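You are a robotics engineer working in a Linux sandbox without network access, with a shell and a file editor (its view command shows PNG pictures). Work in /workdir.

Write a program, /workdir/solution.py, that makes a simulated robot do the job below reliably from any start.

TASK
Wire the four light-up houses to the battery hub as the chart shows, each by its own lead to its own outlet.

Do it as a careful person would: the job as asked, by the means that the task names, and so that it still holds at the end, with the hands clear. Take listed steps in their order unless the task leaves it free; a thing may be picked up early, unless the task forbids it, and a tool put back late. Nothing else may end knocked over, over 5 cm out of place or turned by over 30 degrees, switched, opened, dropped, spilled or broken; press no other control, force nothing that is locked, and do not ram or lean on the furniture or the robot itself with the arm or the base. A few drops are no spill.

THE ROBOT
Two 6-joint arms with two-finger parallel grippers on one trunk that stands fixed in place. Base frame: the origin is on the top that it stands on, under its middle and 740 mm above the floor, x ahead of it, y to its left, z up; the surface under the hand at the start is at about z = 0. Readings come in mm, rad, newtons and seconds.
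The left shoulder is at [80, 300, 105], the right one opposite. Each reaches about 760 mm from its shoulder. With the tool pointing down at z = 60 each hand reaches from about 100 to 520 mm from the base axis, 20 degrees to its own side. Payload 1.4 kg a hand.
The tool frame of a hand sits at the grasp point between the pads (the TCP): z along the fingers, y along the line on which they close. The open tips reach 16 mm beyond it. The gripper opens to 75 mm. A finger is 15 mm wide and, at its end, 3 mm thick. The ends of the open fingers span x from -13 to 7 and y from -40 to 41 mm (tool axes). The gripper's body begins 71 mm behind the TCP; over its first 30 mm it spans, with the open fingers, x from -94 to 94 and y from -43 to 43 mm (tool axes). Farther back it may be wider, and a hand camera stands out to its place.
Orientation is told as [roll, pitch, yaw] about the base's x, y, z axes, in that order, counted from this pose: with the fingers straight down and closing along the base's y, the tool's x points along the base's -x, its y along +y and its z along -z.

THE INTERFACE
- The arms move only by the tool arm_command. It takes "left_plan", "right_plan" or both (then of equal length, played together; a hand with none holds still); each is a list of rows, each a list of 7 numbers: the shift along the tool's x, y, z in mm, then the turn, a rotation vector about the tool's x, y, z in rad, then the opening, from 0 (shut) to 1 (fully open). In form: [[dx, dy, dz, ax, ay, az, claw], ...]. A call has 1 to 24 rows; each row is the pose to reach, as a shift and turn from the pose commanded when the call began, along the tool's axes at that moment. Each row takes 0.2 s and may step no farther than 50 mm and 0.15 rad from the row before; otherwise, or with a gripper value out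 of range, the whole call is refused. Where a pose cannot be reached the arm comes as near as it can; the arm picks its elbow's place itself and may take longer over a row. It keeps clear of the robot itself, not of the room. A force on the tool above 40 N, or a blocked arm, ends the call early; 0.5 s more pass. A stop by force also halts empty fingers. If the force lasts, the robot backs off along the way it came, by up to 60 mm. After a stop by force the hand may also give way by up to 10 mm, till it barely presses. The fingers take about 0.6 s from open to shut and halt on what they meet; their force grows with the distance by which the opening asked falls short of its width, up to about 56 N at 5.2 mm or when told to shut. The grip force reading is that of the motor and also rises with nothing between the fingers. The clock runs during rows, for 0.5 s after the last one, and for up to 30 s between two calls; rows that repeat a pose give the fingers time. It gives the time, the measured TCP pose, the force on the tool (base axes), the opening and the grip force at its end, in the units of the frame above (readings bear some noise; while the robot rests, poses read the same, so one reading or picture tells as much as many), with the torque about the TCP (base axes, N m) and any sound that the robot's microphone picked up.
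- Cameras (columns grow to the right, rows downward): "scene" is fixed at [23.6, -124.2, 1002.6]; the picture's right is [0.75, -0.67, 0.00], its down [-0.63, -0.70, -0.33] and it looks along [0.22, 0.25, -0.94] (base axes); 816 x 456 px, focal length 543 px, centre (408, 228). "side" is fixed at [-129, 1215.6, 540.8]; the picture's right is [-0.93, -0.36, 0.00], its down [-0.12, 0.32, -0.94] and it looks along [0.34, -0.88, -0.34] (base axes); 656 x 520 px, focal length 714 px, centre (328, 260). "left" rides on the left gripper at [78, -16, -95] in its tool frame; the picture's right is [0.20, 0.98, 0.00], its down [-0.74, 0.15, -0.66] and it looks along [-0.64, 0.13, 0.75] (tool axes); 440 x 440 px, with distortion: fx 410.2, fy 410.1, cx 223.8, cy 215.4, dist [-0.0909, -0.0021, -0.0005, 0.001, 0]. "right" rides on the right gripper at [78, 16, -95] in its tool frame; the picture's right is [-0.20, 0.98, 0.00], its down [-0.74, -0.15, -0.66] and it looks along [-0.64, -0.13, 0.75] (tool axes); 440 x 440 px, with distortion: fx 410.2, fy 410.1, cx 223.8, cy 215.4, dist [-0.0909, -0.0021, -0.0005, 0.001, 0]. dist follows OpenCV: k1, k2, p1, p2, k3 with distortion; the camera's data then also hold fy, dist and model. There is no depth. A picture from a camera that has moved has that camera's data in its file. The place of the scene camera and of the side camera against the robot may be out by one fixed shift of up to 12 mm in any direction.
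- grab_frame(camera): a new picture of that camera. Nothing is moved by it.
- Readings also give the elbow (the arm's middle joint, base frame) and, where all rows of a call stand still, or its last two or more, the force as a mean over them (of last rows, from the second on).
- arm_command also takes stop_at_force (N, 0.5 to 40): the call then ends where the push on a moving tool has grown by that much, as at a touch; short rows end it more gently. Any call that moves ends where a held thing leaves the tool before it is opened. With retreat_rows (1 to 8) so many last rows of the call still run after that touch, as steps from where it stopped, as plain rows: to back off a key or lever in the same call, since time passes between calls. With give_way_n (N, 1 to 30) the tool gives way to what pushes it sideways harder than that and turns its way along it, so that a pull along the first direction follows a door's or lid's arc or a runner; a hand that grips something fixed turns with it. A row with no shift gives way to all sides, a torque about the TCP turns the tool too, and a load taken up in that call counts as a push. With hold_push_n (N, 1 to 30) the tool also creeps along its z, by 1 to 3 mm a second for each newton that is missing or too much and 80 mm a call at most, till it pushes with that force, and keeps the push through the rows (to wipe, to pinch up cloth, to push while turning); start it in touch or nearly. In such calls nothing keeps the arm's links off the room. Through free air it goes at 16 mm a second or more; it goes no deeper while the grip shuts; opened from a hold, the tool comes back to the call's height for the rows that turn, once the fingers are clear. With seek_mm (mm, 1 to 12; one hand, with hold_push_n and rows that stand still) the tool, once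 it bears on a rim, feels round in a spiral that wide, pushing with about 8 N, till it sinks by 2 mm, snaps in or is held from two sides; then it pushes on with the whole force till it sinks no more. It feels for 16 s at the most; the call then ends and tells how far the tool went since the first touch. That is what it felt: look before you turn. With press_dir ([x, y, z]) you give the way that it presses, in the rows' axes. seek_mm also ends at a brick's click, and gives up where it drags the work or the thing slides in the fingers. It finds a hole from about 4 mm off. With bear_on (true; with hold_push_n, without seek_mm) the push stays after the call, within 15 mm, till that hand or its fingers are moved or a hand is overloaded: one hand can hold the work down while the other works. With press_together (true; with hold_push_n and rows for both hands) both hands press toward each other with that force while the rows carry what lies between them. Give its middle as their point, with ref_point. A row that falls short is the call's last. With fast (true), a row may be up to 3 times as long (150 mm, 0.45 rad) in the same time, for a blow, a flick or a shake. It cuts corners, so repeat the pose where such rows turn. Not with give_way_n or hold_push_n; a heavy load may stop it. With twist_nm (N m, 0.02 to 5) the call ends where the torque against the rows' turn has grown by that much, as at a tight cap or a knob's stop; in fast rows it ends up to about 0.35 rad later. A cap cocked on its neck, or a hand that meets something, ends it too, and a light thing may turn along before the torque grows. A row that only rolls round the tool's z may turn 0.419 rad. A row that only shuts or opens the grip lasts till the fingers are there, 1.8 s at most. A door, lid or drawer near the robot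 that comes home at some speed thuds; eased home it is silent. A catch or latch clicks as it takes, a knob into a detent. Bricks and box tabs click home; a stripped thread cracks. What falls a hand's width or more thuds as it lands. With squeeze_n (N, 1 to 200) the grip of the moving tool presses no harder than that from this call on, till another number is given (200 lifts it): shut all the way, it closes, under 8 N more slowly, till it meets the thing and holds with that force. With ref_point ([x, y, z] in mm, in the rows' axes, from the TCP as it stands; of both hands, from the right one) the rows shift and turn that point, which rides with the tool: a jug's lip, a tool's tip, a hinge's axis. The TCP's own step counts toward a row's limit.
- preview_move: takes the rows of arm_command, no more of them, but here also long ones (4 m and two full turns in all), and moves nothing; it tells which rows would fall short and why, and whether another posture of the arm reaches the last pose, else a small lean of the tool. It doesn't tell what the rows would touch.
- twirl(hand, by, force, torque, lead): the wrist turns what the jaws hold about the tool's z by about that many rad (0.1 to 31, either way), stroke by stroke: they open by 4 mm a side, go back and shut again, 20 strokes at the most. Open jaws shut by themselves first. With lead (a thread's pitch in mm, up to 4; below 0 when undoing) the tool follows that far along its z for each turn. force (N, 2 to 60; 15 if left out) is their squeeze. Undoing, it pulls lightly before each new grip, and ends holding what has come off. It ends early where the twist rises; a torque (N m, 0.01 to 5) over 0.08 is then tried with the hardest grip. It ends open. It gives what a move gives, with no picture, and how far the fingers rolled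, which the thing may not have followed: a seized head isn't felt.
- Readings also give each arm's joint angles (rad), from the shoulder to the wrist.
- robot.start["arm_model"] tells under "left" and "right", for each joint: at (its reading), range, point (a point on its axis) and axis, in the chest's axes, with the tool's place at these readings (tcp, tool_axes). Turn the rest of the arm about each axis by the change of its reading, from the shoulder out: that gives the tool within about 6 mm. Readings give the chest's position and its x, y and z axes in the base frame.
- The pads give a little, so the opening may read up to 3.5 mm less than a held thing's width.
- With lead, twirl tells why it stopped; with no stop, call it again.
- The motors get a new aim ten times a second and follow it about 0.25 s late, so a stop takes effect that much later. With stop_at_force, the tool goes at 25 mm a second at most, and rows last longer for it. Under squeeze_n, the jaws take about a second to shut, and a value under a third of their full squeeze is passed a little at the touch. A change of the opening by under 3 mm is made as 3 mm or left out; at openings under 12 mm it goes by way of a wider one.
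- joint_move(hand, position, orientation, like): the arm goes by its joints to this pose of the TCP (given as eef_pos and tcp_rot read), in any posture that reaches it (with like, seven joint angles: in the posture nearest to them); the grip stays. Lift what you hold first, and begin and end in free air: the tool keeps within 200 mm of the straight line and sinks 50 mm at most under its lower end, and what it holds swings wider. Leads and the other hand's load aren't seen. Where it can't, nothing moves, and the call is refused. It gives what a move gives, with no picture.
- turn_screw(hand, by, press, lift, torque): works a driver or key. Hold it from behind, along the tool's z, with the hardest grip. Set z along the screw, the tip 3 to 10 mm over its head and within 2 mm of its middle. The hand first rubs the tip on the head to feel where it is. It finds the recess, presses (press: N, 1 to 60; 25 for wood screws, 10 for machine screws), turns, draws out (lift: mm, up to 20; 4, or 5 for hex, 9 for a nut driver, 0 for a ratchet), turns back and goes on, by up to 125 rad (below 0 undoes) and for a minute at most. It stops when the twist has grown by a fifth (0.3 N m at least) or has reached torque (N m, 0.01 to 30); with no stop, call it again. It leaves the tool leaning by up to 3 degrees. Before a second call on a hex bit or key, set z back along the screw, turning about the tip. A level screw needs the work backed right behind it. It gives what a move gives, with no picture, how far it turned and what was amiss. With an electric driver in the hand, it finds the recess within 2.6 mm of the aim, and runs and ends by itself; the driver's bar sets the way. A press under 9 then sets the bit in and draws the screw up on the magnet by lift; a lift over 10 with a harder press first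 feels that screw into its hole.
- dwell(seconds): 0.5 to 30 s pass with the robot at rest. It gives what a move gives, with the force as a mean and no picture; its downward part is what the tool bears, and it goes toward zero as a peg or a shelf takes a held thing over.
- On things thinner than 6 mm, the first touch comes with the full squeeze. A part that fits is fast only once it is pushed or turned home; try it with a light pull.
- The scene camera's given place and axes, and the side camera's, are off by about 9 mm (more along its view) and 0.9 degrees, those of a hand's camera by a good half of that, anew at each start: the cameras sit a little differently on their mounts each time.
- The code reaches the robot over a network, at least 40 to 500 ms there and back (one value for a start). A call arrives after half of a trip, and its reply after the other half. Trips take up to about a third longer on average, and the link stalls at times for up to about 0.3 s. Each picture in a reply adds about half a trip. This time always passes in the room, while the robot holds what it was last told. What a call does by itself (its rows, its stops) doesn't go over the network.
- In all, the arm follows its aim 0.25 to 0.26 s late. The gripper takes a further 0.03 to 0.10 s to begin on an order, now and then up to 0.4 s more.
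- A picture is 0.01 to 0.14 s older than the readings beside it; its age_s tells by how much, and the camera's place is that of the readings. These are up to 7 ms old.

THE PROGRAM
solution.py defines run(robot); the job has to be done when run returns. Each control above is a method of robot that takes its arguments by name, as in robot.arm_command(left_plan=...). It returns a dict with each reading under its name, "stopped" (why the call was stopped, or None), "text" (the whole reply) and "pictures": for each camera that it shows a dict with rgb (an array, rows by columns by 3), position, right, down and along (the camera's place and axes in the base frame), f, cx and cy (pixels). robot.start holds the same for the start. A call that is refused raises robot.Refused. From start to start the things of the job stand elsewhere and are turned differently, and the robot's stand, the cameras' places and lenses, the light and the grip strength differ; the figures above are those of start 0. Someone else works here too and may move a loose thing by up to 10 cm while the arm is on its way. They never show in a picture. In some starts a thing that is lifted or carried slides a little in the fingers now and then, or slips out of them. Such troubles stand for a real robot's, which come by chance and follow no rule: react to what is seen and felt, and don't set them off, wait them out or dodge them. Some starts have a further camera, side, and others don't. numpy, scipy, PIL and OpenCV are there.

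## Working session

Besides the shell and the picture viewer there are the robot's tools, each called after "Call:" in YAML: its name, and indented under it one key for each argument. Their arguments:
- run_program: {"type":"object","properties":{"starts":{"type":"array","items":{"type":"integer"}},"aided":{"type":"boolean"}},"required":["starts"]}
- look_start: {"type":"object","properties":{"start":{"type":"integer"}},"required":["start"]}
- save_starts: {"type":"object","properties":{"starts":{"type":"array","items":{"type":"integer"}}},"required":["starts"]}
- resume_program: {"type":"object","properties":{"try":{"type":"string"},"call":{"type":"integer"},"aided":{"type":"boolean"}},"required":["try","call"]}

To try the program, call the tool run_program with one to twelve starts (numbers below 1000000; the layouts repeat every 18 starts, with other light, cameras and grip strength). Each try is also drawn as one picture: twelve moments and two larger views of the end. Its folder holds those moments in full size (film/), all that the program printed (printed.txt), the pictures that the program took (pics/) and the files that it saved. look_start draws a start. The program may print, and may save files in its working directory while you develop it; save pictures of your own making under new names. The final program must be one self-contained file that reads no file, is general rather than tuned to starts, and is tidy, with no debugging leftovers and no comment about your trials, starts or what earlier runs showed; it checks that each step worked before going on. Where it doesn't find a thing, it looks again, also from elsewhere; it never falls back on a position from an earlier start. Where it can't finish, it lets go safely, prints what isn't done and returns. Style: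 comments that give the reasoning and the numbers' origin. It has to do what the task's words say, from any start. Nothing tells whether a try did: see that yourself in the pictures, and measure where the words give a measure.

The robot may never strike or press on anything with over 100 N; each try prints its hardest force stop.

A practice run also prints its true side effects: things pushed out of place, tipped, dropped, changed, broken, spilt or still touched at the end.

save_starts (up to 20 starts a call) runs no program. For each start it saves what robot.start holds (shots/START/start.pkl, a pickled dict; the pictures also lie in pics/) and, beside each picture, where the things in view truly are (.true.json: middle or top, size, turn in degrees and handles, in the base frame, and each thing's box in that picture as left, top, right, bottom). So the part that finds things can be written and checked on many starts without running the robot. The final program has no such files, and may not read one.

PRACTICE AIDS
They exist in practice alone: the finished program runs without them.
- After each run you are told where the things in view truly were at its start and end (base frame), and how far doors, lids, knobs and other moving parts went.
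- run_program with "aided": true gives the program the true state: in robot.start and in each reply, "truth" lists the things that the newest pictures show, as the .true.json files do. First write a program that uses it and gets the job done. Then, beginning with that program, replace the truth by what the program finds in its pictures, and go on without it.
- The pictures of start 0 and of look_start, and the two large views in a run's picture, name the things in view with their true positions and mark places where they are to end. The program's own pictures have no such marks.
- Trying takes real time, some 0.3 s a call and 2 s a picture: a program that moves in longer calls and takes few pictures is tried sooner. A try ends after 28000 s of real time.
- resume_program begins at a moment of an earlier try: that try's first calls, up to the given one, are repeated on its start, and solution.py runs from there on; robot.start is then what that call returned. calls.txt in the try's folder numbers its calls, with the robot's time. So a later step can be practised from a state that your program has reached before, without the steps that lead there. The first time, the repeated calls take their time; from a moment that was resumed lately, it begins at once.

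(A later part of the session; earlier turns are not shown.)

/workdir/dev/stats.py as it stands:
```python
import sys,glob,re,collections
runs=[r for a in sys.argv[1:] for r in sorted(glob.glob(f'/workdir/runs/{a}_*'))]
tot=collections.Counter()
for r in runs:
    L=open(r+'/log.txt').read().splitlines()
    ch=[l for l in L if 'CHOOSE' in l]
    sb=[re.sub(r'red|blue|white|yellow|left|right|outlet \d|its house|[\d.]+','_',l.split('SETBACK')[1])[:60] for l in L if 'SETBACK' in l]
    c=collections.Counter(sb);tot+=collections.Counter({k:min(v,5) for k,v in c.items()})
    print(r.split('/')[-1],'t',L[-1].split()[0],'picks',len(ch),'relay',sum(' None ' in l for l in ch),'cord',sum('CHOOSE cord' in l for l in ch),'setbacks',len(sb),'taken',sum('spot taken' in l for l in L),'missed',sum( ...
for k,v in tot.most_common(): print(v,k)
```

Call:
run_program:
  starts: [40,45,46,47,48,49,50,51]

```text
start 40: the program ran to its end; ended at 1337 s after 842 calls; force stops 0; side effects: none; picture: runs/030_start40/film.png
truly, at the start (base frame, mm): yellow lead middle [315.0, -165.0, 3.0]; yellow plug middle [220.0, -53.0, 8.0], turned -49.0 degrees; yellow plug middle [265.0, -43.0, 8.0], turned -62.0 degrees; white lead middle [287.0, 194.0, 2.0]; white plug middle [233.0, 57.0, 8.0], turned -117.0 degrees; white plug middle [279.0, 63.0, 8.0], turned -100.0 degrees; red lead middle [358.0, -71.0, 2.0]; red plug middle [348.0, 76.0, 8.0], turned -109.0 degrees; red plug middle [390.0, 57.0, 8.0], turned -75.0 degrees; blue lead middle [257.0, 361.0, 2.0]; blue plug middle [209.0, 222.0, 8.0], turned -104.0 degrees; blue plug middle [255.0, 229.0, 8.0], turned -107.0 degrees; tall turned pedestal middle [405.0, -355.0, 36.0], turned 0.0 degrees; lamp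 post middle [490.0, -348.0, 41.0], turned 0.0 degrees; short turned pedestal middle [330.0, -365.0, 26.0], turned 0.0 degrees; gold deer middle [410.0, -442.0, 28.0], turned -95.0 degrees
truly, at the end (base frame, mm): yellow lead middle [314.0, 220.0, 9.0]; yellow plug middle [411.0, 400.0, 32.0], turned 87.0 degrees; yellow plug middle [411.0, 60.0, 32.0], turned -98.0 degrees; white lead middle [356.0, 161.0, 15.0]; white plug middle [411.0, -20.0, 32.0], turned 138.0 degrees; white plug middle [411.0, 300.0, 32.0], turned 129.0 degrees; red lead middle [319.0, 73.0, 10.0]; red plug middle [411.0, -60.0, 32.0], turned -47.0 degrees; red plug middle [411.0, 200.0, 32.0], turned -87.0 degrees; blue lead middle [345.0, -117.0, 17.0]; blue plug middle [411.0, 20.0, 32.0], turned -64.0 degrees; blue plug middle [411.0, -210.0, 32.0], turned -90.0 degrees; checked village house middle [250.0, -532.0, 53.0], turned -91.0 degrees; gingham village house middle [322.0, -532.0, 53.0], turned -94.0 degrees; snow roof middle [252.0, -395.0, 24.0], turned -87.0 degrees; short turned pedestal middle [330.0, -442.0, 26.0], turned 0.0 degrees
blue lead: outlet 2 to the house at y = -210
red lead: outlet 4 to the house at y = 201
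white lead: outlet 3 to the house at y = 301
yellow lead: outlet 1 to the house at y = 402
setback: the white plug is no longer where it was
setback: the red plug is no longer where it was
setback: the blue plug is no longer where it was
setback: the blue plug needs another grip
setback: no clear way for the left hand
setback: the blue lead lies over its own plug
setback: a pose is out of reach
setback: the blue plug is no longer where it was
setback: the blue plug is no longer where it was
setback: the blue plug needs another grip
setback: the blue lead lies over its own plug
setback: the fingers missed the blue cord
setback: the blue lead lies over its own plug
setback: the blue lead lies over its own plug
all eight plugs are home

start 45: the program ran to its end; ended at 1078 s after 736 calls; force stops 0; side effects: none; picture: runs/030_start45/film.png
truly, at the start (base frame, mm): yellow lead middle [255.0, -240.0, 2.0]; yellow plug middle [245.0, -93.0, 8.0], turned -98.0 degrees; yellow plug middle [288.0, -112.0, 8.0], turned -76.0 degrees; white lead middle [367.0, 199.0, 2.0]; white plug middle [349.0, 53.0, 8.0], turned -102.0 degrees; white plug middle [392.0, 70.0, 8.0], turned -86.0 degrees; red lead middle [332.0, -154.0, 2.0]; red plug middle [260.0, -28.0, 8.0], turned -74.0 degrees; red plug middle [306.0, -24.0, 8.0], turned -73.0 degrees; blue lead middle [262.0, 245.0, 2.0]; blue plug middle [174.0, 127.0, 8.0], turned -121.0 degrees; blue plug middle [220.0, 120.0, 8.0], turned -124.0 degrees; tall turned pedestal middle [405.0, -355.0, 36.0], turned 0.0 degrees; lamp post middle [490.0, -348.0, 41.0], turned 0.0 degrees; short turned pedestal middle [330.0, -365.0, 26.0], turned 0.0 degrees; gold deer middle [410.0, -442.0,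 28.0], turned -95.0 degrees
truly, at the end (base frame, mm): yellow lead middle [312.0, 224.0, 13.0]; yellow plug middle [411.0, 400.0, 32.0], turned -89.0 degrees; yellow plug middle [411.0, 60.0, 32.0], turned -60.0 degrees; white lead middle [365.0, 173.0, 11.0]; white plug middle [411.0, 300.0, 31.0], turned -152.0 degrees; white plug middle [411.0, -20.0, 32.0], turned 90.0 degrees; red lead middle [299.0, 47.0, 13.0]; red plug middle [411.0, -60.0, 32.0], turned -77.0 degrees; red plug middle [411.0, 200.0, 32.0], turned 20.0 degrees; blue lead middle [334.0, -94.0, 12.0]; blue plug middle [411.0, 20.0, 32.0], turned -91.0 degrees; blue plug middle [411.0, -210.0, 32.0], turned 123.0 degrees; checked village house middle [250.0, -532.0, 53.0], turned -91.0 degrees; gingham village house middle [322.0, -532.0, 53.0], turned -94.0 degrees; short turned pedestal middle [330.0, -442.0, 26.0], turned 0.0 degrees; short turned pedestal middle [330.0, -365.0, 26.0], turned 0.0 degrees
blue lead: outlet 2 to the house at y = -215
red lead: outlet 4 to the house at y = 195
white lead: outlet 3 to the house at y = 295
yellow lead: outlet 1 to the house at y = 399
setback: the yellow plug is no longer where it was
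setback: the yellow plug is no longer where it was
setback: a pose is out of reach
setback: the yellow plug is not held well: the fingers are 19.2 mm apart
setback: the blue plug is no longer where it was
setback: the yellow plug is no longer where it was
all eight plugs are home

start 46: the program ran to its end; ended at 1073 s after 765 calls; force stops 0; side effects: none; picture: runs/030_start46/film.png
truly, at the start (base frame, mm): yellow lead middle [261.0, -269.0, 6.0]; yellow plug middle [245.0, -133.0, 8.0], turned -55.0 degrees; yellow plug middle [291.0, -137.0, 8.0], turned -85.0 degrees; white lead middle [238.0, 194.0, 4.0]; white plug middle [243.0, 49.0, 8.0], turned -80.0 degrees; white plug middle [283.0, 73.0, 8.0], turned -80.0 degrees; red lead middle [375.0, -136.0, 2.0]; red plug middle [339.0, -1.0, 8.0], turned -70.0 degrees; red plug middle [386.0, 0.0, 8.0], turned -66.0 degrees; blue lead middle [285.0, 323.0, 2.0]; blue plug middle [217.0, 192.0, 8.0], turned -111.0 degrees; blue plug middle [264.0, 193.0, 8.0], turned 73.0 degrees; tall turned pedestal middle [405.0, -355.0, 36.0], turned 0.0 degrees; lamp post middle [490.0, -348.0, 41.0], turned 0.0 degrees; short turned pedestal middle [330.0, -365.0, 26.0], turned 0.0 degrees; gold deer middle [410.0, -442.0, 28.0], turned -95.0 degrees
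truly, at the end (base frame, mm): yellow lead middle [308.0, 224.0, 10.0]; yellow plug middle [411.0, 400.0, 32.0], turned 49.0 degrees; yellow plug middle [411.0, 60.0, 32.0], turned -90.0 degrees; white lead middle [327.0, 149.0, 19.0]; white plug middle [411.0, 300.0, 32.0], turned 176.0 degrees; white plug middle [411.0, -20.0, 32.0], turned -116.0 degrees; red lead middle [325.0, 79.0, 12.0]; red plug middle [411.0, -60.0, 32.0], turned -52.0 degrees; red plug middle [411.0, 200.0, 32.0], turned 41.0 degrees; blue lead middle [307.0, -92.0, 12.0]; blue plug middle [411.0, 20.0, 32.0], turned -42.0 degrees; blue plug middle [411.0, -210.0, 32.0], turned 132.0 degrees; checked village house middle [250.0, -532.0, 53.0], turned -91.0 degrees; gingham village house middle [322.0, -532.0, 53.0], turned -94.0 degrees; short turned pedestal middle [330.0, -442.0, 26.0], turned 0.0 degrees; snow roof middle [252.0, -395.0, 24.0], turned -87.0 degrees
blue lead: outlet 2 to the house at y = -212
red lead: outlet 4 to the house at y = 197
white lead: outlet 3 to the house at y = 299
yellow lead: outlet 1 to the house at y = 401
setback: the blue plug is no longer where it was
setback: the red plug is no longer where it was
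setback: the red lead lies over its own plug
setback: the yellow plug is no longer where it was
setback: the red plug is no longer where it was
all eight plugs are home

start 47: the program ran to its end; ended at 785 s after 542 calls; force stops 0; side effects: none; picture: runs/030_start47/film.png
truly, at the start (base frame, mm): yellow lead middle [172.0, -168.0, 2.0]; yellow plug middle [206.0, -25.0, 8.0], turned -115.0 degrees; yellow plug middle [241.0, -56.0, 8.0], turned -94.0 degrees; white lead middle [331.0, 233.0, 2.0]; white plug middle [253.0, 115.0, 8.0], turned -125.0 degrees; white plug middle [298.0, 102.0, 8.0], turned -132.0 degrees; red lead middle [393.0, -182.0, 2.0]; red plug middle [342.0, -43.0, 8.0], turned -73.0 degrees; red plug middle [389.0, -51.0, 8.0], turned -89.0 degrees; blue lead middle [357.0, 312.0, 3.0]; blue plug middle [318.0, 180.0, 8.0], turned 100.0 degrees; blue plug middle [365.0, 176.0, 8.0], turned 106.0 degrees; tall turned pedestal middle [405.0, -306.0, 36.0], turned 0.0 degrees; short turned pedestal middle [330.0, -315.0, 26.0], turned 0.0 degrees; lamp post middle [490.0, -298.0, 41.0], turned 0.0 degrees; gold deer middle [410.0, -392.0, 28.0], turned -95.0 degrees
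truly, at the end (base frame, mm): yellow lead middle [308.0, 281.0, 13.0]; yellow plug middle [411.0, 450.0, 32.0], turned 65.0 degrees; yellow plug middle [411.0, 110.0, 32.0], turned -83.0 degrees; white lead middle [337.0, 179.0, 17.0]; white plug middle [411.0, 30.0, 32.0], turned -107.0 degrees; white plug middle [411.0, 349.0, 32.0], turned 90.0 degrees; red lead middle [309.0, 130.0, 15.0]; red plug middle [411.0, 250.0, 32.0], turned 57.0 degrees; red plug middle [411.0, -10.0, 32.0], turned -67.0 degrees; blue lead middle [344.0, 23.0, 14.0]; blue plug middle [411.0, -160.0, 32.0], turned 87.0 degrees; blue plug middle [411.0, 70.0, 32.0], turned -14.0 degrees; checked village house middle [250.0, -482.0, 53.0], turned -91.0 degrees; gingham village house middle [322.0, -482.0, 53.0], turned -94.0 degrees; short turned pedestal middle [330.0, -392.0, 26.0], turned 0.0 degrees; snow roof middle [252.0, -345.0, 24.0], turned -87.0 degrees
blue lead: outlet 2 to the house at y = -159
red lead: outlet 4 to the house at y = 251
white lead: outlet 3 to the house at y = 351
yellow lead: outlet 1 to the house at y = 452
setback: the blue plug is no longer where it was
all eight plugs are home

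start 48: the program ran to its end; ended at 807 s after 572 calls; force stops 0; side effects: none; picture: runs/030_start48/film.png
truly, at the start (base frame, mm): yellow lead middle [228.0, -152.0, 2.0]; yellow plug middle [243.0, -5.0, 8.0], turned -108.0 degrees; yellow plug middle [282.0, -32.0, 8.0], turned -86.0 degrees; white lead middle [356.0, 332.0, 2.0]; white plug middle [320.0, 189.0, 8.0], turned -109.0 degrees; white plug middle [366.0, 200.0, 8.0], turned -93.0 degrees; red lead middle [322.0, -105.0, 2.0]; red plug middle [340.0, 41.0, 8.0], turned -100.0 degrees; red plug middle [378.0, 14.0, 8.0], turned -116.0 degrees; blue lead middle [235.0, 281.0, 2.0]; blue plug middle [155.0, 158.0, 8.0], turned -118.0 degrees; blue plug middle [201.0, 154.0, 8.0], turned -121.0 degrees; tall turned pedestal middle [405.0, -355.0, 36.0], turned 0.0 degrees; lamp post middle [490.0, -348.0, 41.0], turned 0.0 degrees; short turned pedestal middle [330.0, -365.0, 26.0], turned 0.0 degrees; gold deer middle [410.0, -442.0, 28.0], turned -95.0 degrees
truly, at the end (base frame, mm): yellow lead middle [314.0, 210.0, 13.0]; yellow plug middle [411.0, 400.0, 32.0], turned 65.0 degrees; yellow plug middle [411.0, 60.0, 32.0], turned -58.0 degrees; white lead middle [302.0, 145.0, 10.0]; white plug middle [411.0, -20.0, 32.0], turned -113.0 degrees; white plug middle [411.0, 300.0, 32.0], turned -108.0 degrees; red lead middle [298.0, 53.0, 12.0]; red plug middle [411.0, 200.0, 32.0], turned 56.0 degrees; red plug middle [411.0, -60.0, 32.0], turned -59.0 degrees; blue lead middle [333.0, -28.0, 19.0]; blue plug middle [411.0, -210.0, 32.0], turned 117.0 degrees; blue plug middle [411.0, 20.0, 32.0], turned -86.0 degrees; checked village house middle [250.0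, -532.0, 53.0], turned -91.0 degrees; gingham village house middle [322.0, -532.0, 53.0], turned -94.0 degrees; snow roof middle [252.0, -395.0, 24.0], turned -87.0 degrees; short turned pedestal middle [330.0, -442.0, 26.0], turned 0.0 degrees
blue lead: outlet 2 to the house at y = -212
red lead: outlet 4 to the house at y = 198
white lead: outlet 3 to the house at y = 298
yellow lead: outlet 1 to the house at y = 402
setback: the red plug is no longer where it was
setback: the blue plug is no longer where it was
all eight plugs are home

start 49: the program ran to its end; ended at 743 s after 493 calls; force stops 0; side effects: none; picture: runs/030_start49/film.png
truly, at the start (base frame, mm): yellow lead middle [190.0, -245.0, 5.0]; yellow plug middle [198.0, -94.0, 8.0], turned -98.0 degrees; yellow plug middle [209.0, -127.0, 8.0], turned -10.0 degrees; white lead middle [328.0, 181.0, 3.0]; white plug middle [252.0, 62.0, 8.0], turned -127.0 degrees; white plug middle [297.0, 49.0, 8.0], turned -125.0 degrees; red lead middle [236.0, -187.0, 3.0]; red plug middle [290.0, -57.0, 8.0], turned -145.0 degrees; red plug middle [327.0, -86.0, 8.0], turned 119.0 degrees; blue lead middle [304.0, 272.0, 2.0]; blue plug middle [204.0, 164.0, 8.0], turned -127.0 degrees; blue plug middle [249.0, 152.0, 8.0], turned -131.0 degrees; tall turned pedestal middle [405.0, -355.0, 36.0], turned 0.0 degrees; lamp post middle [490.0, -348.0, 41.0], turned 0.0 degrees; short turned pedestal middle [330.0, -365.0, 26.0], turned 0.0 degrees; gold deer middle [410.0, -442.0, 28.0], turned -95.0 degrees
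truly, at the end (base frame, mm): yellow lead middle [351.0, 225.0, 31.0]; yellow plug middle [411.0, 400.0, 32.0], turned -138.0 degrees; yellow plug middle [411.0, 60.0, 32.0], turned -91.0 degrees; white lead middle [378.0, 156.0, 19.0]; white plug middle [411.0, -20.0, 32.0], turned -142.0 degrees; white plug middle [411.0, 300.0, 32.0], turned -116.0 degrees; red lead middle [327.0, 111.0, 26.0]; red plug middle [411.0, 200.0, 32.0], turned 57.0 degrees; red plug middle [411.0, -60.0, 32.0], turned -76.0 degrees; blue lead middle [305.0, -94.0, 12.0]; blue plug middle [411.0, 20.0, 32.0], turned -95.0 degrees; blue plug middle [411.0, -210.0, 32.0], turned 123.0 degrees; checked village house middle [250.0, -532.0, 53.0], turned -91.0 degrees; gingham village house middle [322.0, -532.0, 53.0], turned -94.0 degrees; snow roof middle [252.0, -395.0, 24.0], turned -87.0 degrees; short turned pedestal middle [330.0, -442.0, 26.0], turned 0.0 degrees
blue lead: outlet 2 to the house at y = -212
red lead: outlet 4 to the house at y = 198
white lead: outlet 3 to the house at y = 299
yellow lead: outlet 1 to the house at y = 399
setback: the yellow plug is no longer where it was
setback: the yellow plug is no longer where it was
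all eight plugs are home

start 50: the program ran to its end; ended at 1410 s after 867 calls; force stops 0; side effects: none; picture: runs/030_start50/film.png
truly, at the start (base frame, mm): yellow lead middle [181.0, 209.0, 2.0]; yellow plug middle [234.0, 347.0, 8.0], turned -123.0 degrees; yellow plug middle [265.0, 311.0, 8.0], turned -101.0 degrees; white lead middle [374.0, 521.0, 2.0]; white plug middle [317.0, 394.0, 8.0], turned -120.0 degrees; white plug middle [363.0, 386.0, 8.0], turned -126.0 degrees; red lead middle [285.0, 66.0, 2.0]; red plug middle [313.0, 211.0, 8.0], turned -104.0 degrees; red plug middle [349.0, 182.0, 8.0], turned -120.0 degrees; blue lead middle [150.0, 563.0, 2.0]; blue plug middle [190.0, 421.0, 8.0], turned -69.0 degrees; blue plug middle [224.0, 454.0, 8.0], turned -72.0 degrees; gingham village house middle [322.0, -232.0, 53.0], turned -94.0 degrees; street board middle [463.0, -400.0, 16.0], turned -90.0 degrees; checked village house middle [250.0, -232.0, 53.0], turned -91.0 degrees; gold deer middle [410.0, -142.0, 28.0], turned -95.0 degrees
truly, at the end (base frame, mm): yellow lead middle [311.0, 525.0, 18.0]; yellow plug middle [411.0, 360.0, 32.0], turned 81.0 degrees; yellow plug middle [411.0, 700.0, 32.0], turned 3.0 degrees; white lead middle [337.0, 441.0, 18.0]; white plug middle [411.0, 600.0, 32.0], turned 161.0 degrees; white plug middle [411.0, 280.0, 32.0], turned 98.0 degrees; red lead middle [289.0, 363.0, 11.0]; red plug middle [411.0, 500.0, 32.0], turned 59.0 degrees; red plug middle [411.0, 240.0, 32.0], turned 24.0 degrees; blue lead middle [306.0, 201.0, 12.0]; blue plug middle [411.0, 320.0, 32.0], turned -111.0 degrees; blue plug middle [411.0, 90.0, 32.0], turned 169.0 degrees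; green brush tree middle [250.0, -450.0, 43.0], turned -90.0 degrees; green brush tree middle [325.0, -448.0, 43.0], turned -90.0 degrees; picket fence middle [325.0, -518.0, 19.0], turned -93.0 degrees; checked village house middle [250.0, -232.0, 53.0], turned -91.0 degrees
blue lead: outlet 2 to the house at y = 78
red lead: outlet 4 to the house at y = 492
white lead: outlet 3 to the house at y = 592
yellow lead: outlet 1 to the house at y = 692
setback: the white plug is no longer where it was
setback: the red lead lies over its own plug
setback: the yellow plug is no longer where it was
setback: the yellow plug needs another grip
setback: the yellow cord is not where it seemed to be
setback: the yellow plug needs another grip
setback: the yellow plug needs another grip
setback: the yellow plug needs another grip
setback: the blue plug is no longer where it was
all eight plugs are home

start 51: the program ran to its end; ended at 829 s after 538 calls; force stops 0; side effects: none; picture: runs/030_start51/film.png
truly, at the start (base frame, mm): yellow lead middle [165.0, -121.0, 2.0]; yellow plug middle [194.0, 24.0, 8.0], turned -113.0 degrees; yellow plug middle [230.0, -6.0, 8.0], turned -92.0 degrees; white lead middle [324.0, 324.0, 4.0]; white plug middle [322.0, 172.0, 8.0], turned 8.0 degrees; white plug middle [376.0, 204.0, 8.0], turned -36.0 degrees; red lead middle [287.0, -198.0, 2.0]; red plug middle [363.0, -71.0, 8.0], turned -123.0 degrees; red plug middle [387.0, -111.0, 8.0], turned -140.0 degrees; blue lead middle [277.0, 240.0, 3.0]; blue plug middle [247.0, 95.0, 8.0], turned -151.0 degrees; blue plug middle [292.0, 110.0, 8.0], turned -161.0 degrees; tall turned pedestal middle [405.0, -355.0, 36.0], turned 0.0 degrees; lamp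 post middle [490.0, -348.0, 41.0], turned 0.0 degrees; short turned pedestal middle [330.0, -365.0, 26.0], turned 0.0 degrees; gold deer middle [410.0, -442.0, 28.0], turned -95.0 degrees
truly, at the end (base frame, mm): yellow lead middle [314.0, 216.0, 11.0]; yellow plug middle [411.0, 400.0, 32.0], turned -21.0 degrees; yellow plug middle [411.0, 60.0, 32.0], turned -54.0 degrees; white lead middle [305.0, 146.0, 10.0]; white plug middle [411.0, -20.0, 32.0], turned -109.0 degrees; white plug middle [411.0, 300.0, 32.0], turned -154.0 degrees; red lead middle [319.0, 72.0, 13.0]; red plug middle [411.0, -60.0, 32.0], turned -56.0 degrees; red plug middle [411.0, 200.0, 32.0], turned 52.0 degrees; blue lead middle [324.0, -40.0, 13.0]; blue plug middle [411.0, -210.0, 32.0], turned 121.0 degrees; blue plug middle [411.0, 20.0, 32.0], turned -90.0 degrees; checked village house middle [250.0, -532.0, 53.0], turned -91.0 degrees; gingham village house middle [322.0, -532.0, 53.0], turned -94.0 degrees; snow roof middle [252.0, -395.0, 24.0], turned -87.0 degrees; short turned pedestal middle [330.0, -442.0, 26.0], turned 0.0 degrees
blue lead: outlet 2 to the house at y = -205
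red lead: outlet 4 to the house at y = 205
white lead: outlet 3 to the house at y = 305
yellow lead: outlet 1 to the house at y = 405
setback: the blue plug is no longer where it was
setback: the blue lead lies over its own plug
setback: the yellow plug needs another grip
setback: the blue lead lies over its own plug
all eight plugs are home
```

```bash
cd /workdir && cp -r parts old/parts_030 && cp solution.py old/sol_030.py && python3 dev/stats.py 030
```

```text
030_start40 t 1337 picks 30 relay 10 cord 4 setbacks 14 taken 0 missed 1 hang 0 all eight plugs are home
030_start45 t 1078 picks 25 relay 14 cord 1 setbacks 6 taken 0 missed 1 hang 2 all eight plugs are home
030_start46 t 1073 picks 26 relay 14 cord 2 setbacks 5 taken 0 missed 2 hang 0 all eight plugs are home
030_start47 t 785 picks 15 relay 6 cord 0 setbacks 1 taken 0 missed 0 hang 0 all eight plugs are home
030_start48 t 807 picks 15 relay 6 cord 0 setbacks 2 taken 0 missed 3 hang 1 all eight plugs are home
030_start49 t 743 picks 14 relay 5 cord 0 setbacks 2 taken 0 missed 0 hang 0 all eight plugs are home
030_start50 t 1410 picks 26 relay 10 cord 3 setbacks 12 taken 0 missed 2 hang 1 all eight plugs are home
030_start51 t 829 picks 18 relay 10 cord 0 setbacks 4 taken 0 missed 0 hang 0 all eight plugs are home
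22  the _ plug is no longer where it was
8  the _ lead lies over its own plug
7  the _ plug needs another grip
3  in look the _ arm was held up: row _ (row _: the arm would 
2  a pose is out of reach
1  no clear way for the _ hand
1  the fingers missed the _ cord
1  the _ plug is not held well: the fingers are _ mm apart
1  the _ cord is not where it seemed to be
```

View /workdir/runs/030_start49/film.png

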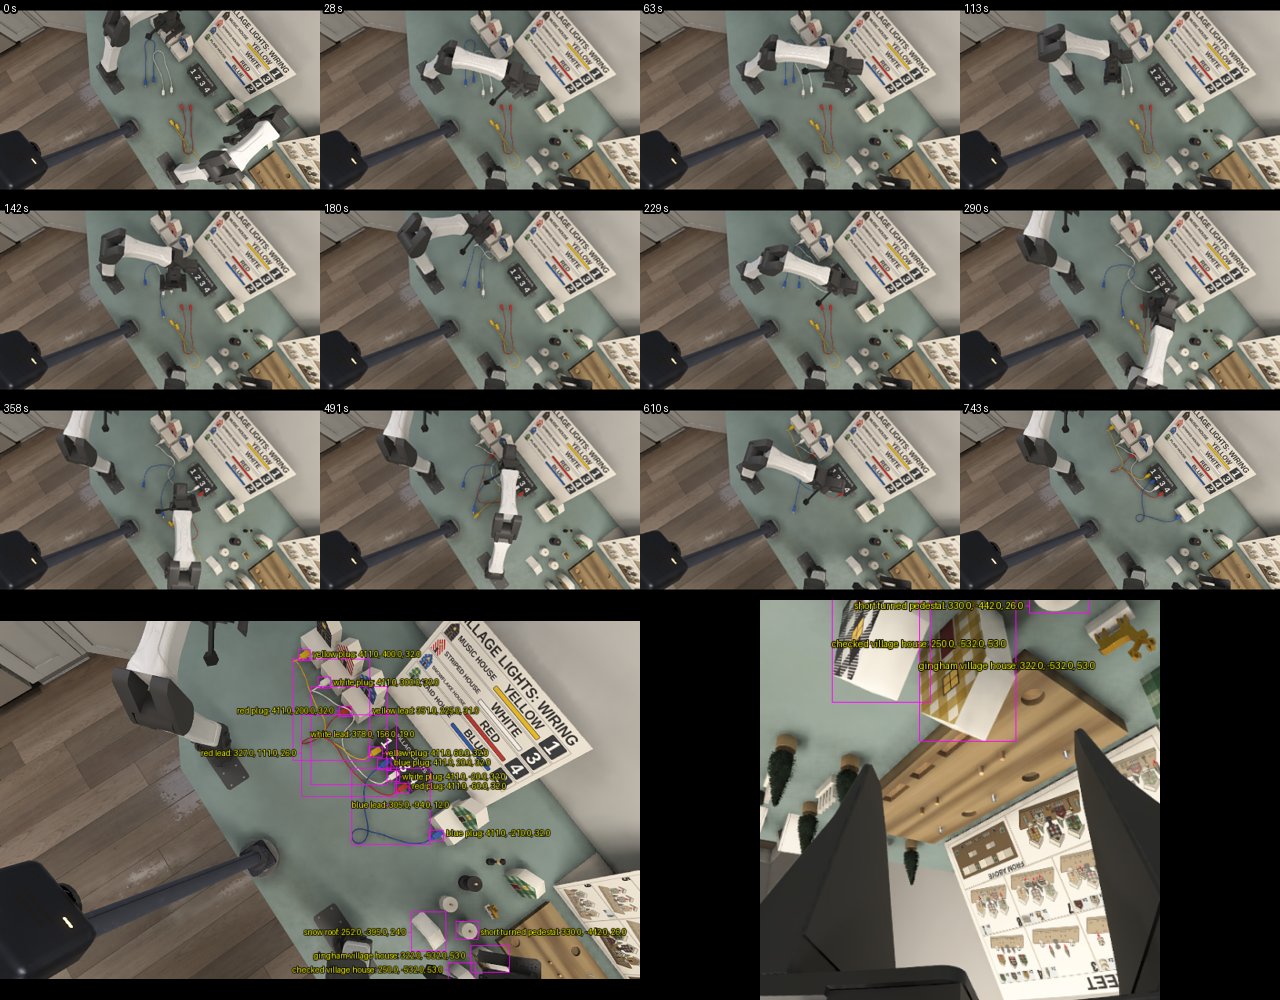

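```bash
cd /workdir && cat dev/build.py && cat parts/a_head.py parts/b_view.py
```

```text
import glob,sys,re
s=''.join(open(f).read() for f in sorted(glob.glob('/workdir/parts/*.py')))
if len(sys.argv)==1: s=''.join(l for l in s.splitlines(True) if not re.match(r'\s*log\(',l) and '# DEBUG' not in l)
for f in sys.argv[1:]: s+='\n\n'+open(f).read()
open('/workdir/solution.py','w').write(s.rstrip()+'\n')
compile(s,'solution.py','exec')
"""Wires the four light-up houses to the battery hub as the chart shows.

Lengths are in mm, angles in rad, forces in N; places are in the base frame
unless a comment says otherwise.
"""
import contextlib
import copy
import functools
import itertools

import cv2
import numpy as np
from scipy.ndimage import gaussian_filter1d
from scipy.spatial.transform import Rotation

# ---------------------------------------------------------------- geometry

X, Y, Z = np.eye(3)
TOOL_DOWN = np.diag([-1.0, 1.0, -1.0])      # tool axes at roll = pitch = yaw = 0


def rot(vector):
    return cv2.Rodrigues(np.asarray(vector, float))[0]


def rotvec(matrix):
    return Rotation.from_matrix(matrix).as_rotvec()


def norm(vector):
    return float(np.linalg.norm(vector))


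def wrap(angle):
    return (angle + np.pi) % (2 * np.pi) - np.pi


class Pose:
    """A place p and axes R (columns); a @ b chains two poses."""

    def __init__(self, p=(0, 0, 0), R=None):
        self.p = np.array(p, float)
        self.R = np.eye(3) if R is None else np.array(R, float)

    def __matmul__(self, other):
        return Pose(self.p + self.R @ other.p, self.R @ other.R)

    def inv(self):
        return Pose(-self.R.T @ self.p, self.R.T)

    def at(self, points):
        return np.asarray(points, float) @ self.R.T + self.p

    def moved(self, shift):
        return Pose(self.p + shift, self.R)

    def toward(self, other, part):
        return Pose(self.p + part * (other.p - self.p),
                    rot(part * rotvec(other.R @ self.R.T)) @ self.R)

    @property
    def heading(self):
        return float(np.arctan2(self.R[1, 0], self.R[0, 0]))


def level(p, heading):
    return Pose(p, rot(Z * heading))


# ---------------------------------------------------------------- pictures

def sample(image, uv):
    """The image's values at the pixel places uv (any shape, last axis 2)."""
    uv = np.asarray(uv, np.float32)
    grid = uv.reshape(-1, uv.shape[-2] if uv.ndim > 1 else 1, 2)
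    out = cv2.remap(image, grid[..., 0], grid[..., 1], cv2.INTER_LINEAR,
                    borderMode=cv2.BORDER_CONSTANT, borderValue=0)
    return out.reshape(uv.shape[:-1] + image.shape[2:])


def ramp(value, low, high):
    return np.clip((value - low) / (high - low), 0, 1)


def camera_pose(picture):
    u, _, v = np.linalg.svd(np.array([picture[k] for k in ("right", "down", "along")], float))
    return Pose(picture["position"], (u @ v).T)


class View:
    """One picture with its camera; colours are told against the green table,
    which takes out each camera's brightness and colour cast."""

    def __init__(self, picture, pose=None):
        self.pose = pose or camera_pose(picture)
        self.f = np.array([picture["f"], picture.get("fy", picture["f"])], float)
        self.c = np.array([picture["cx"], picture["cy"]], float) - 0.5
        self.dist = np.array(picture.get("dist", np.zeros(5)), float)
        self.rgb = np.asarray(picture["rgb"], np.float32)[..., :3]
        self.free = np.zeros(self.rgb.shape[:2], np.float32)    # 0 where hidden
        self.free[2:-2, 2:-2] = 1
        log = np.log(cv2.GaussianBlur(self.rgb, (0, 0), 0.8) + 4)
        red, blue, light = log[..., 0] - log[..., 1], log[..., 2] - log[..., 1], log[..., 1]
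        # The table is the commonest mid-bright colour that lacks red.
        table = (red > -0.3) & (red < -0.045) & (abs(blue + 0.04) < 0.13) & (light > 4.1)
        table &= cv2.resize(self.on_level(np.moveaxis(np.mgrid[:table.shape[1]:20, :table.shape[0]:20], 0, -1), 0)[..., 0].T,
                            table.shape[::-1]) < 500
        if table.sum() > 500:
            tone = [np.median(v[table]) for v in (red, blue, light)]
        else:
            tone = [-0.1, -0.04, 4.8]
        self.red, self.blue, self.light = red - tone[0], blue - tone[1], light - tone[2]
        self.rgb = self.rgb * np.float32(125 / np.exp(tone[2]))
        self.maps, self.slopes = {}, None

    def project(self, points):
        local = (np.asarray(points, float) - self.pose.p) @ self.pose.R
        depth = np.maximum(local[..., 2], 1)
        x, y = local[..., 0] / depth, local[..., 1] / depth
        k1, k2, p1, p2, k3 = self.dist
        r = np.minimum(x * x + y * y, 1.5)
        gain = 1 + r * (k1 + r * (k2 + r * k3))
        return np.stack([x * gain + 2 * p1 * x * y + p2 * (r + 2 * x * x),
                         y * gain + 2 * p2 * x * y + p1 * (r + 2 * y * y)], -1) * self.f + self.c

    def ray(self, uv):
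        lens = np.array([[self.f[0], 0, self.c[0]], [0, self.f[1], self.c[1]], [0, 0, 1]])
        flat = cv2.undistortPoints(np.asarray(uv, float).reshape(-1, 1, 2), lens, self.dist)[:, 0]
        return (np.c_[flat, np.ones(len(flat))] @ self.pose.R.T).reshape(np.shape(uv)[:-1] + (3,))

    def on_level(self, uv, z):
        """Where the rays through uv meet the height z."""
        ray = self.ray(uv)
        return self.pose.p + ray * (z - self.pose.p[2]) / np.minimum(ray[..., 2:], -0.02)

    def scale(self, point):
        """Pixels per mm at a point."""
        return self.f[0] / max((point - self.pose.p) @ self.pose.R[:, 2], 1)

    def sees(self, points):
        return sample(self.free, self.project(points)) > 0.9

    def hiding(self, parts, margin):
        """This view without what lies behind these convex parts."""
        view = copy.copy(self)
        view.free, view.slopes = self.free.copy(), None
        for part in parts:
            hull = cv2.convexHull(np.clip(self.project(part), -3000, 3000).round().astype(np.int32))
            cv2.fillConvexPoly(view.free, hull, 0)
            cv2.polylines(view.free, [hull], True, 0, 2 * margin)
        return view

    def strands(self, colour):
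        """The likeness for cords. The table may look white in the hand's shadow, but
        a white cord is lighter than what lies round it."""
        if colour != "white":
            return self.likeness(colour)
        if "strands" not in self.maps:
            self.maps["strands"] = self.likeness(colour) * ramp(self.light - cv2.blur(self.light, (41, 41)), 0.03, 0.15)
        return self.maps["strands"]

    def likeness(self, colour):
        """0 to 1 for each pixel. In logs against the table, (red, blue) is about
        (1.2, -0.1) for red, (0.35, -1.3) for yellow, (-0.4, 0.6) for blue and
        (0.15, 0) for white, in light and in shade."""
        if colour not in self.maps:
            red, blue, light = self.red, self.blue, self.light
            if colour == "red":
                like = ramp(red, 0.4, 0.8) * ramp(blue, -0.9, -0.6)
            elif colour == "yellow":
                like = ramp(blue, -0.4, -0.8) * ramp(red, 0.9, 0.7)
            elif colour == "blue":
                like = ramp(blue, 0.18, 0.4) * ramp(red, 0.05, -0.1)
            else:
                like = (ramp(red + 0.12 * np.clip(light, 0, 1), 0.04, 0.11) * ramp(red, 0.42, 0.3)
                        * ramp(abs(blue), 0.28, 0.17) * ramp(light, -0.6, -0.35))
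            self.maps[colour] = like.astype(np.float32)
        return self.maps[colour]


# ---------------------------------------------------------------- fitting a shape to edges
# A shape gives, for a view and a pose, groups of (points in its own frame,
# their normals in the picture, a scorer). A scorer rates each step of the
# profiles that run along the normals, half a pixel apart.

def slope(profile, order=1):
    return gaussian_filter1d(profile, 1.4, axis=1, order=order, mode="nearest") * 2 ** order


def contrast(view, uv):
    return np.linalg.norm(slope(sample(view.rgb, uv)), axis=2) / 1.7


def darker(view, uv):
    change = slope(sample(view.rgb, uv))
    return np.linalg.norm(change, axis=2) / 1.7 * (change @ [1, 0.5, 0.5] < 0)


def thin_line(view, uv):
    return np.maximum(-slope(sample(view.rgb, uv).mean(axis=2), 2), 0)


def leaving(colour):
    """Scores edges at which this colour ends."""
    def scorer(view, uv):
        like = sample(view.likeness(colour), uv)
        drop = -gaussian_filter1d(like, 3.0, axis=1, order=1, mode="nearest") * 7.5
        return contrast(view, uv) * ramp(drop, 0.05, 0.6)
    return scorer


def bounding(colour):
    """Scores any edge, but rather one that has this colour on its inner side:
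    in the hand's shadow a plug may lose its colour."""
    def scorer(view, uv):
        like = sample(view.likeness(colour), uv)
        inner, outer = (like[:, np.clip(np.arange(like.shape[1]) + k, 0, like.shape[1] - 1)] for k in (-5, 5))
        return contrast(view, uv) * (0.4 + 0.3 * inner + 0.5 * ramp(inner - outer, 0, 0.6))
    return scorer


class Lines:
    """Printed or moulded edges: segments (from, to, a direction to the dark side)."""

    def __init__(self, segments, scorer=darker, gap=1.5):
        rows = []
        for a, b, dark in segments:
            a, b = np.array(a, float), np.array(b, float)
            count = max(1, round(norm(b - a) / gap))
            rows += [(a + (b - a) * (k + 0.5) / count, (b - a) / norm(b - a), dark) for k in range(count)]
        self.points, self.along, self.dark = (np.array(v, float) for v in zip(*rows))
        self.scorer = scorer

    def __call__(self, view, pose):
        uv, ahead, aside = (view.project(pose.at(self.points + 0.2 * v)) for v in (0, self.along, self.dark))
        normal = (ahead - uv)[:, ::-1] * [1, -1]
        normal /= np.linalg.norm(normal, axis=1, keepdims=True) + 1e-9
        normal *= np.sign(((aside - uv) * normal).sum(axis=1, keepdims=True))
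        return self.points, normal, self.scorer


def loop(corners, facing):
    """The segments of a closed outline, light inside if it runs anticlockwise
    as seen from the side that it faces."""
    corners = np.asarray(corners, float)
    return [(a, b, np.cross(b - a, facing) / norm(b - a)) for a, b in zip(corners, np.roll(corners, -1, axis=0))]


def silhouette(view, pose, part, gap=2.5, behind=()):
    """Points and normals along the outline of a convex part, without those
    that fall on the parts named in behind."""
    def hull(vertices):
        uv = view.project(pose.at(vertices)).astype(np.float32)
        order = cv2.convexHull(uv, returnPoints=False)[:, 0]
        order = np.r_[order, order[0]]
        return uv[order].astype(float), vertices[order]

    def normals(uv):
        normal = np.diff(uv, axis=0)[:, ::-1] * [1, -1]
        return normal / (np.linalg.norm(normal, axis=1, keepdims=True) + 1e-9)

    uv, vertices = hull(part)
    length = np.r_[0, np.cumsum(np.linalg.norm(np.diff(uv, axis=0), axis=1) + 1e-9)]
    steps = np.arange(length[-1] * 1e-4, length[-1], max(gap, length[-1] / 400))
    side = np.searchsorted(length, steps) - 1
    share = ((steps - length[side]) / np.diff(length)[side])[:, None]
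    points = vertices[side] + share * (vertices[side + 1] - vertices[side])
    places = uv[side] + share * (uv[side + 1] - uv[side])
    keep = np.ones(len(steps), bool)
    for other in behind:
        rim = hull(other)[0]
        out = normals(rim)
        keep &= (places @ out.T - (rim[:-1] * out).sum(axis=1)).max(axis=1) > 1.5
    return points[keep], normals(uv)[side][keep]


def find_edges(view, groups, pose, reach):
    """For each visible point of a shape: the best edge within reach pixels."""
    steps = np.arange(-reach - 3, reach + 3.1, 0.5)
    found = []
    for number, (points, normal, scorer) in enumerate(groups):
        uv = view.project(pose.at(points))
        seen = sample(view.free, uv) > 0.9 if len(uv) else np.zeros(0, bool)
        if not seen.any():
            continue
        points, normal, uv = points[seen], normal[seen], uv[seen]
        path = uv[:, None] + steps[:, None] * normal[:, None]
        beside = 0.6 * normal[:, None, ::-1] * [1, -1]
        score = (scorer(view, path + beside) + scorer(view, path - beside)) / 2
        peak = (score >= np.roll(score, 1, 1)) & (score >= np.roll(score, -1, 1)) & (abs(steps) <= reach)
        rating = np.sqrt(score) * peak * sample(view.free, path) * np.exp(-0.5 * (steps / reach) ** 2)
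        rows, best = np.arange(len(uv)), rating.argmax(axis=1).clip(1, len(steps) - 2)
        a, b, c = (score[rows, best + k] for k in (-1, 0, 1))
        offset = steps[best] + 0.5 * np.clip((a - c) / (2 * (a - 2 * b + c) - 1e-9), -1, 1)
        # Grain makes slopes of up to 2 grey levels a pixel.
        trust = ramp(b, 1.5, 5) * (rating[rows, best] > 0)
        found.append((points, normal, uv + offset[:, None] * normal, trust, np.full(len(uv), number)))
    return [np.concatenate(v) for v in zip(*found)] if found else None


class Fit:
    """A fitted pose. count: visible points; support: the share of them that lie
    on an edge; shares: the same for each group; spread: the pose's covariance."""

    def __init__(self, pose, count=0, support=0.0, shares=None, spread=None):
        self.pose, self.count, self.support = pose, count, support
        self.shares, self.spread = shares or {}, spread


def spread_of(errors, axes=np.eye(3)):
    """The covariance of a pose with these standard errors (3 shifts, 3 turns)."""
    frame = np.kron(np.eye(2), axes)
    return frame @ np.diag(np.square(errors)) @ frame.T


def fit_shape(view, shape, guess, spread, reaches=(6, 4, 3, 2, 2), begin=None):
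    """Robust least squares on the edges, weighed against a guess and its spread."""
    prior = np.linalg.inv(spread)
    pose = begin or guess
    for reach in reaches:
        found = find_edges(view, shape(view, pose), pose, reach)
        if found is None:
            return Fit(guess)
        points, normal, target, trust, group = found
        for _ in range(4):
            world = pose.at(points)
            uv = view.project(world)
            miss = ((uv - target) * normal).sum(axis=1)
            gain = np.stack([((view.project(world + 0.1 * e) - uv) * normal).sum(axis=1) / 0.1
                             for e in (X, Y, Z)], axis=1)
            gain = np.c_[gain, np.cross(world - pose.p, gain)]
            # Neighbouring points err alike, so each counts as if 0.7 px off.
            weight = trust / (1 + (miss / (0.3 * reach)) ** 2) / 0.7 ** 2
            info = gain.T @ (gain * weight[:, None]) + prior
            astray = np.r_[pose.p - guess.p, rotvec(pose.R @ guess.R.T)]
            step = -np.linalg.solve(info, gain.T @ (weight * miss) + prior @ astray)
            pose = Pose(pose.p + step[:3], rot(step[3:]) @ pose.R)
    good = trust * (abs(miss) < 1.0)
    shares = {int(g): float(good[group == g].mean()) for g in np.unique(group)}
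    return Fit(pose, len(good), float(good.mean()), shares, np.linalg.inv(info))


def slide(view, shape, pose, radius, step=2):
    """Slides a shape's light-to-dark edges over the picture by up to radius
    pixels. Gives the best score and the shift in pixels."""
    if view.slopes is None:
        grey = cv2.GaussianBlur(np.log(view.rgb @ np.float32([0.6, 0.3, 0.1]) + 25), (0, 0), 1.3)
        dx, dy = cv2.Sobel(grey, -1, 1, 0) / 8, cv2.Sobel(grey, -1, 0, 1) / 8
        size = np.hypot(dx, dy) + 1e-6
        layers = []
        for angle in np.arange(12) * np.pi / 6:
            agree = ramp(-(dx * np.cos(angle) + dy * np.sin(angle)) / size, 0.6, 0.9)
            layer = (ramp(size, 0.008, 0.04) * agree * view.free).astype(np.float32)
            layers.append(np.pad(cv2.GaussianBlur(cv2.dilate(layer, np.ones((3, 3))), (0, 0), 1.0), 1))
        view.slopes = np.array(layers)
    layers = view.slopes
    groups = [g for g in shape(view, pose) if g[2] is not thin_line]
    points, normal = (np.concatenate([g[k] for g in groups]) for k in (0, 1))
    every = max(1, len(points) // 150)
    uv = view.project(pose.at(points[::every])).round().astype(int) + 1
    layer = np.round(np.arctan2(normal[::every, 1], normal[::every, 0]) * 6 / np.pi).astype(int) % 12
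    shifts = np.arange(-radius, radius + 1, step)
    cols = np.clip(uv[:, 0, None] + shifts, 0, layers.shape[2] - 1)
    rows = np.clip(uv[:, 1, None] + shifts, 0, layers.shape[1] - 1)
    score = layers[layer[:, None, None], rows[:, :, None], cols[:, None, :]].mean(axis=0)
    row, col = np.unravel_index(score.argmax(), score.shape)
    return float(score[row, col]), np.array([shifts[col], shifts[row]], float)
```

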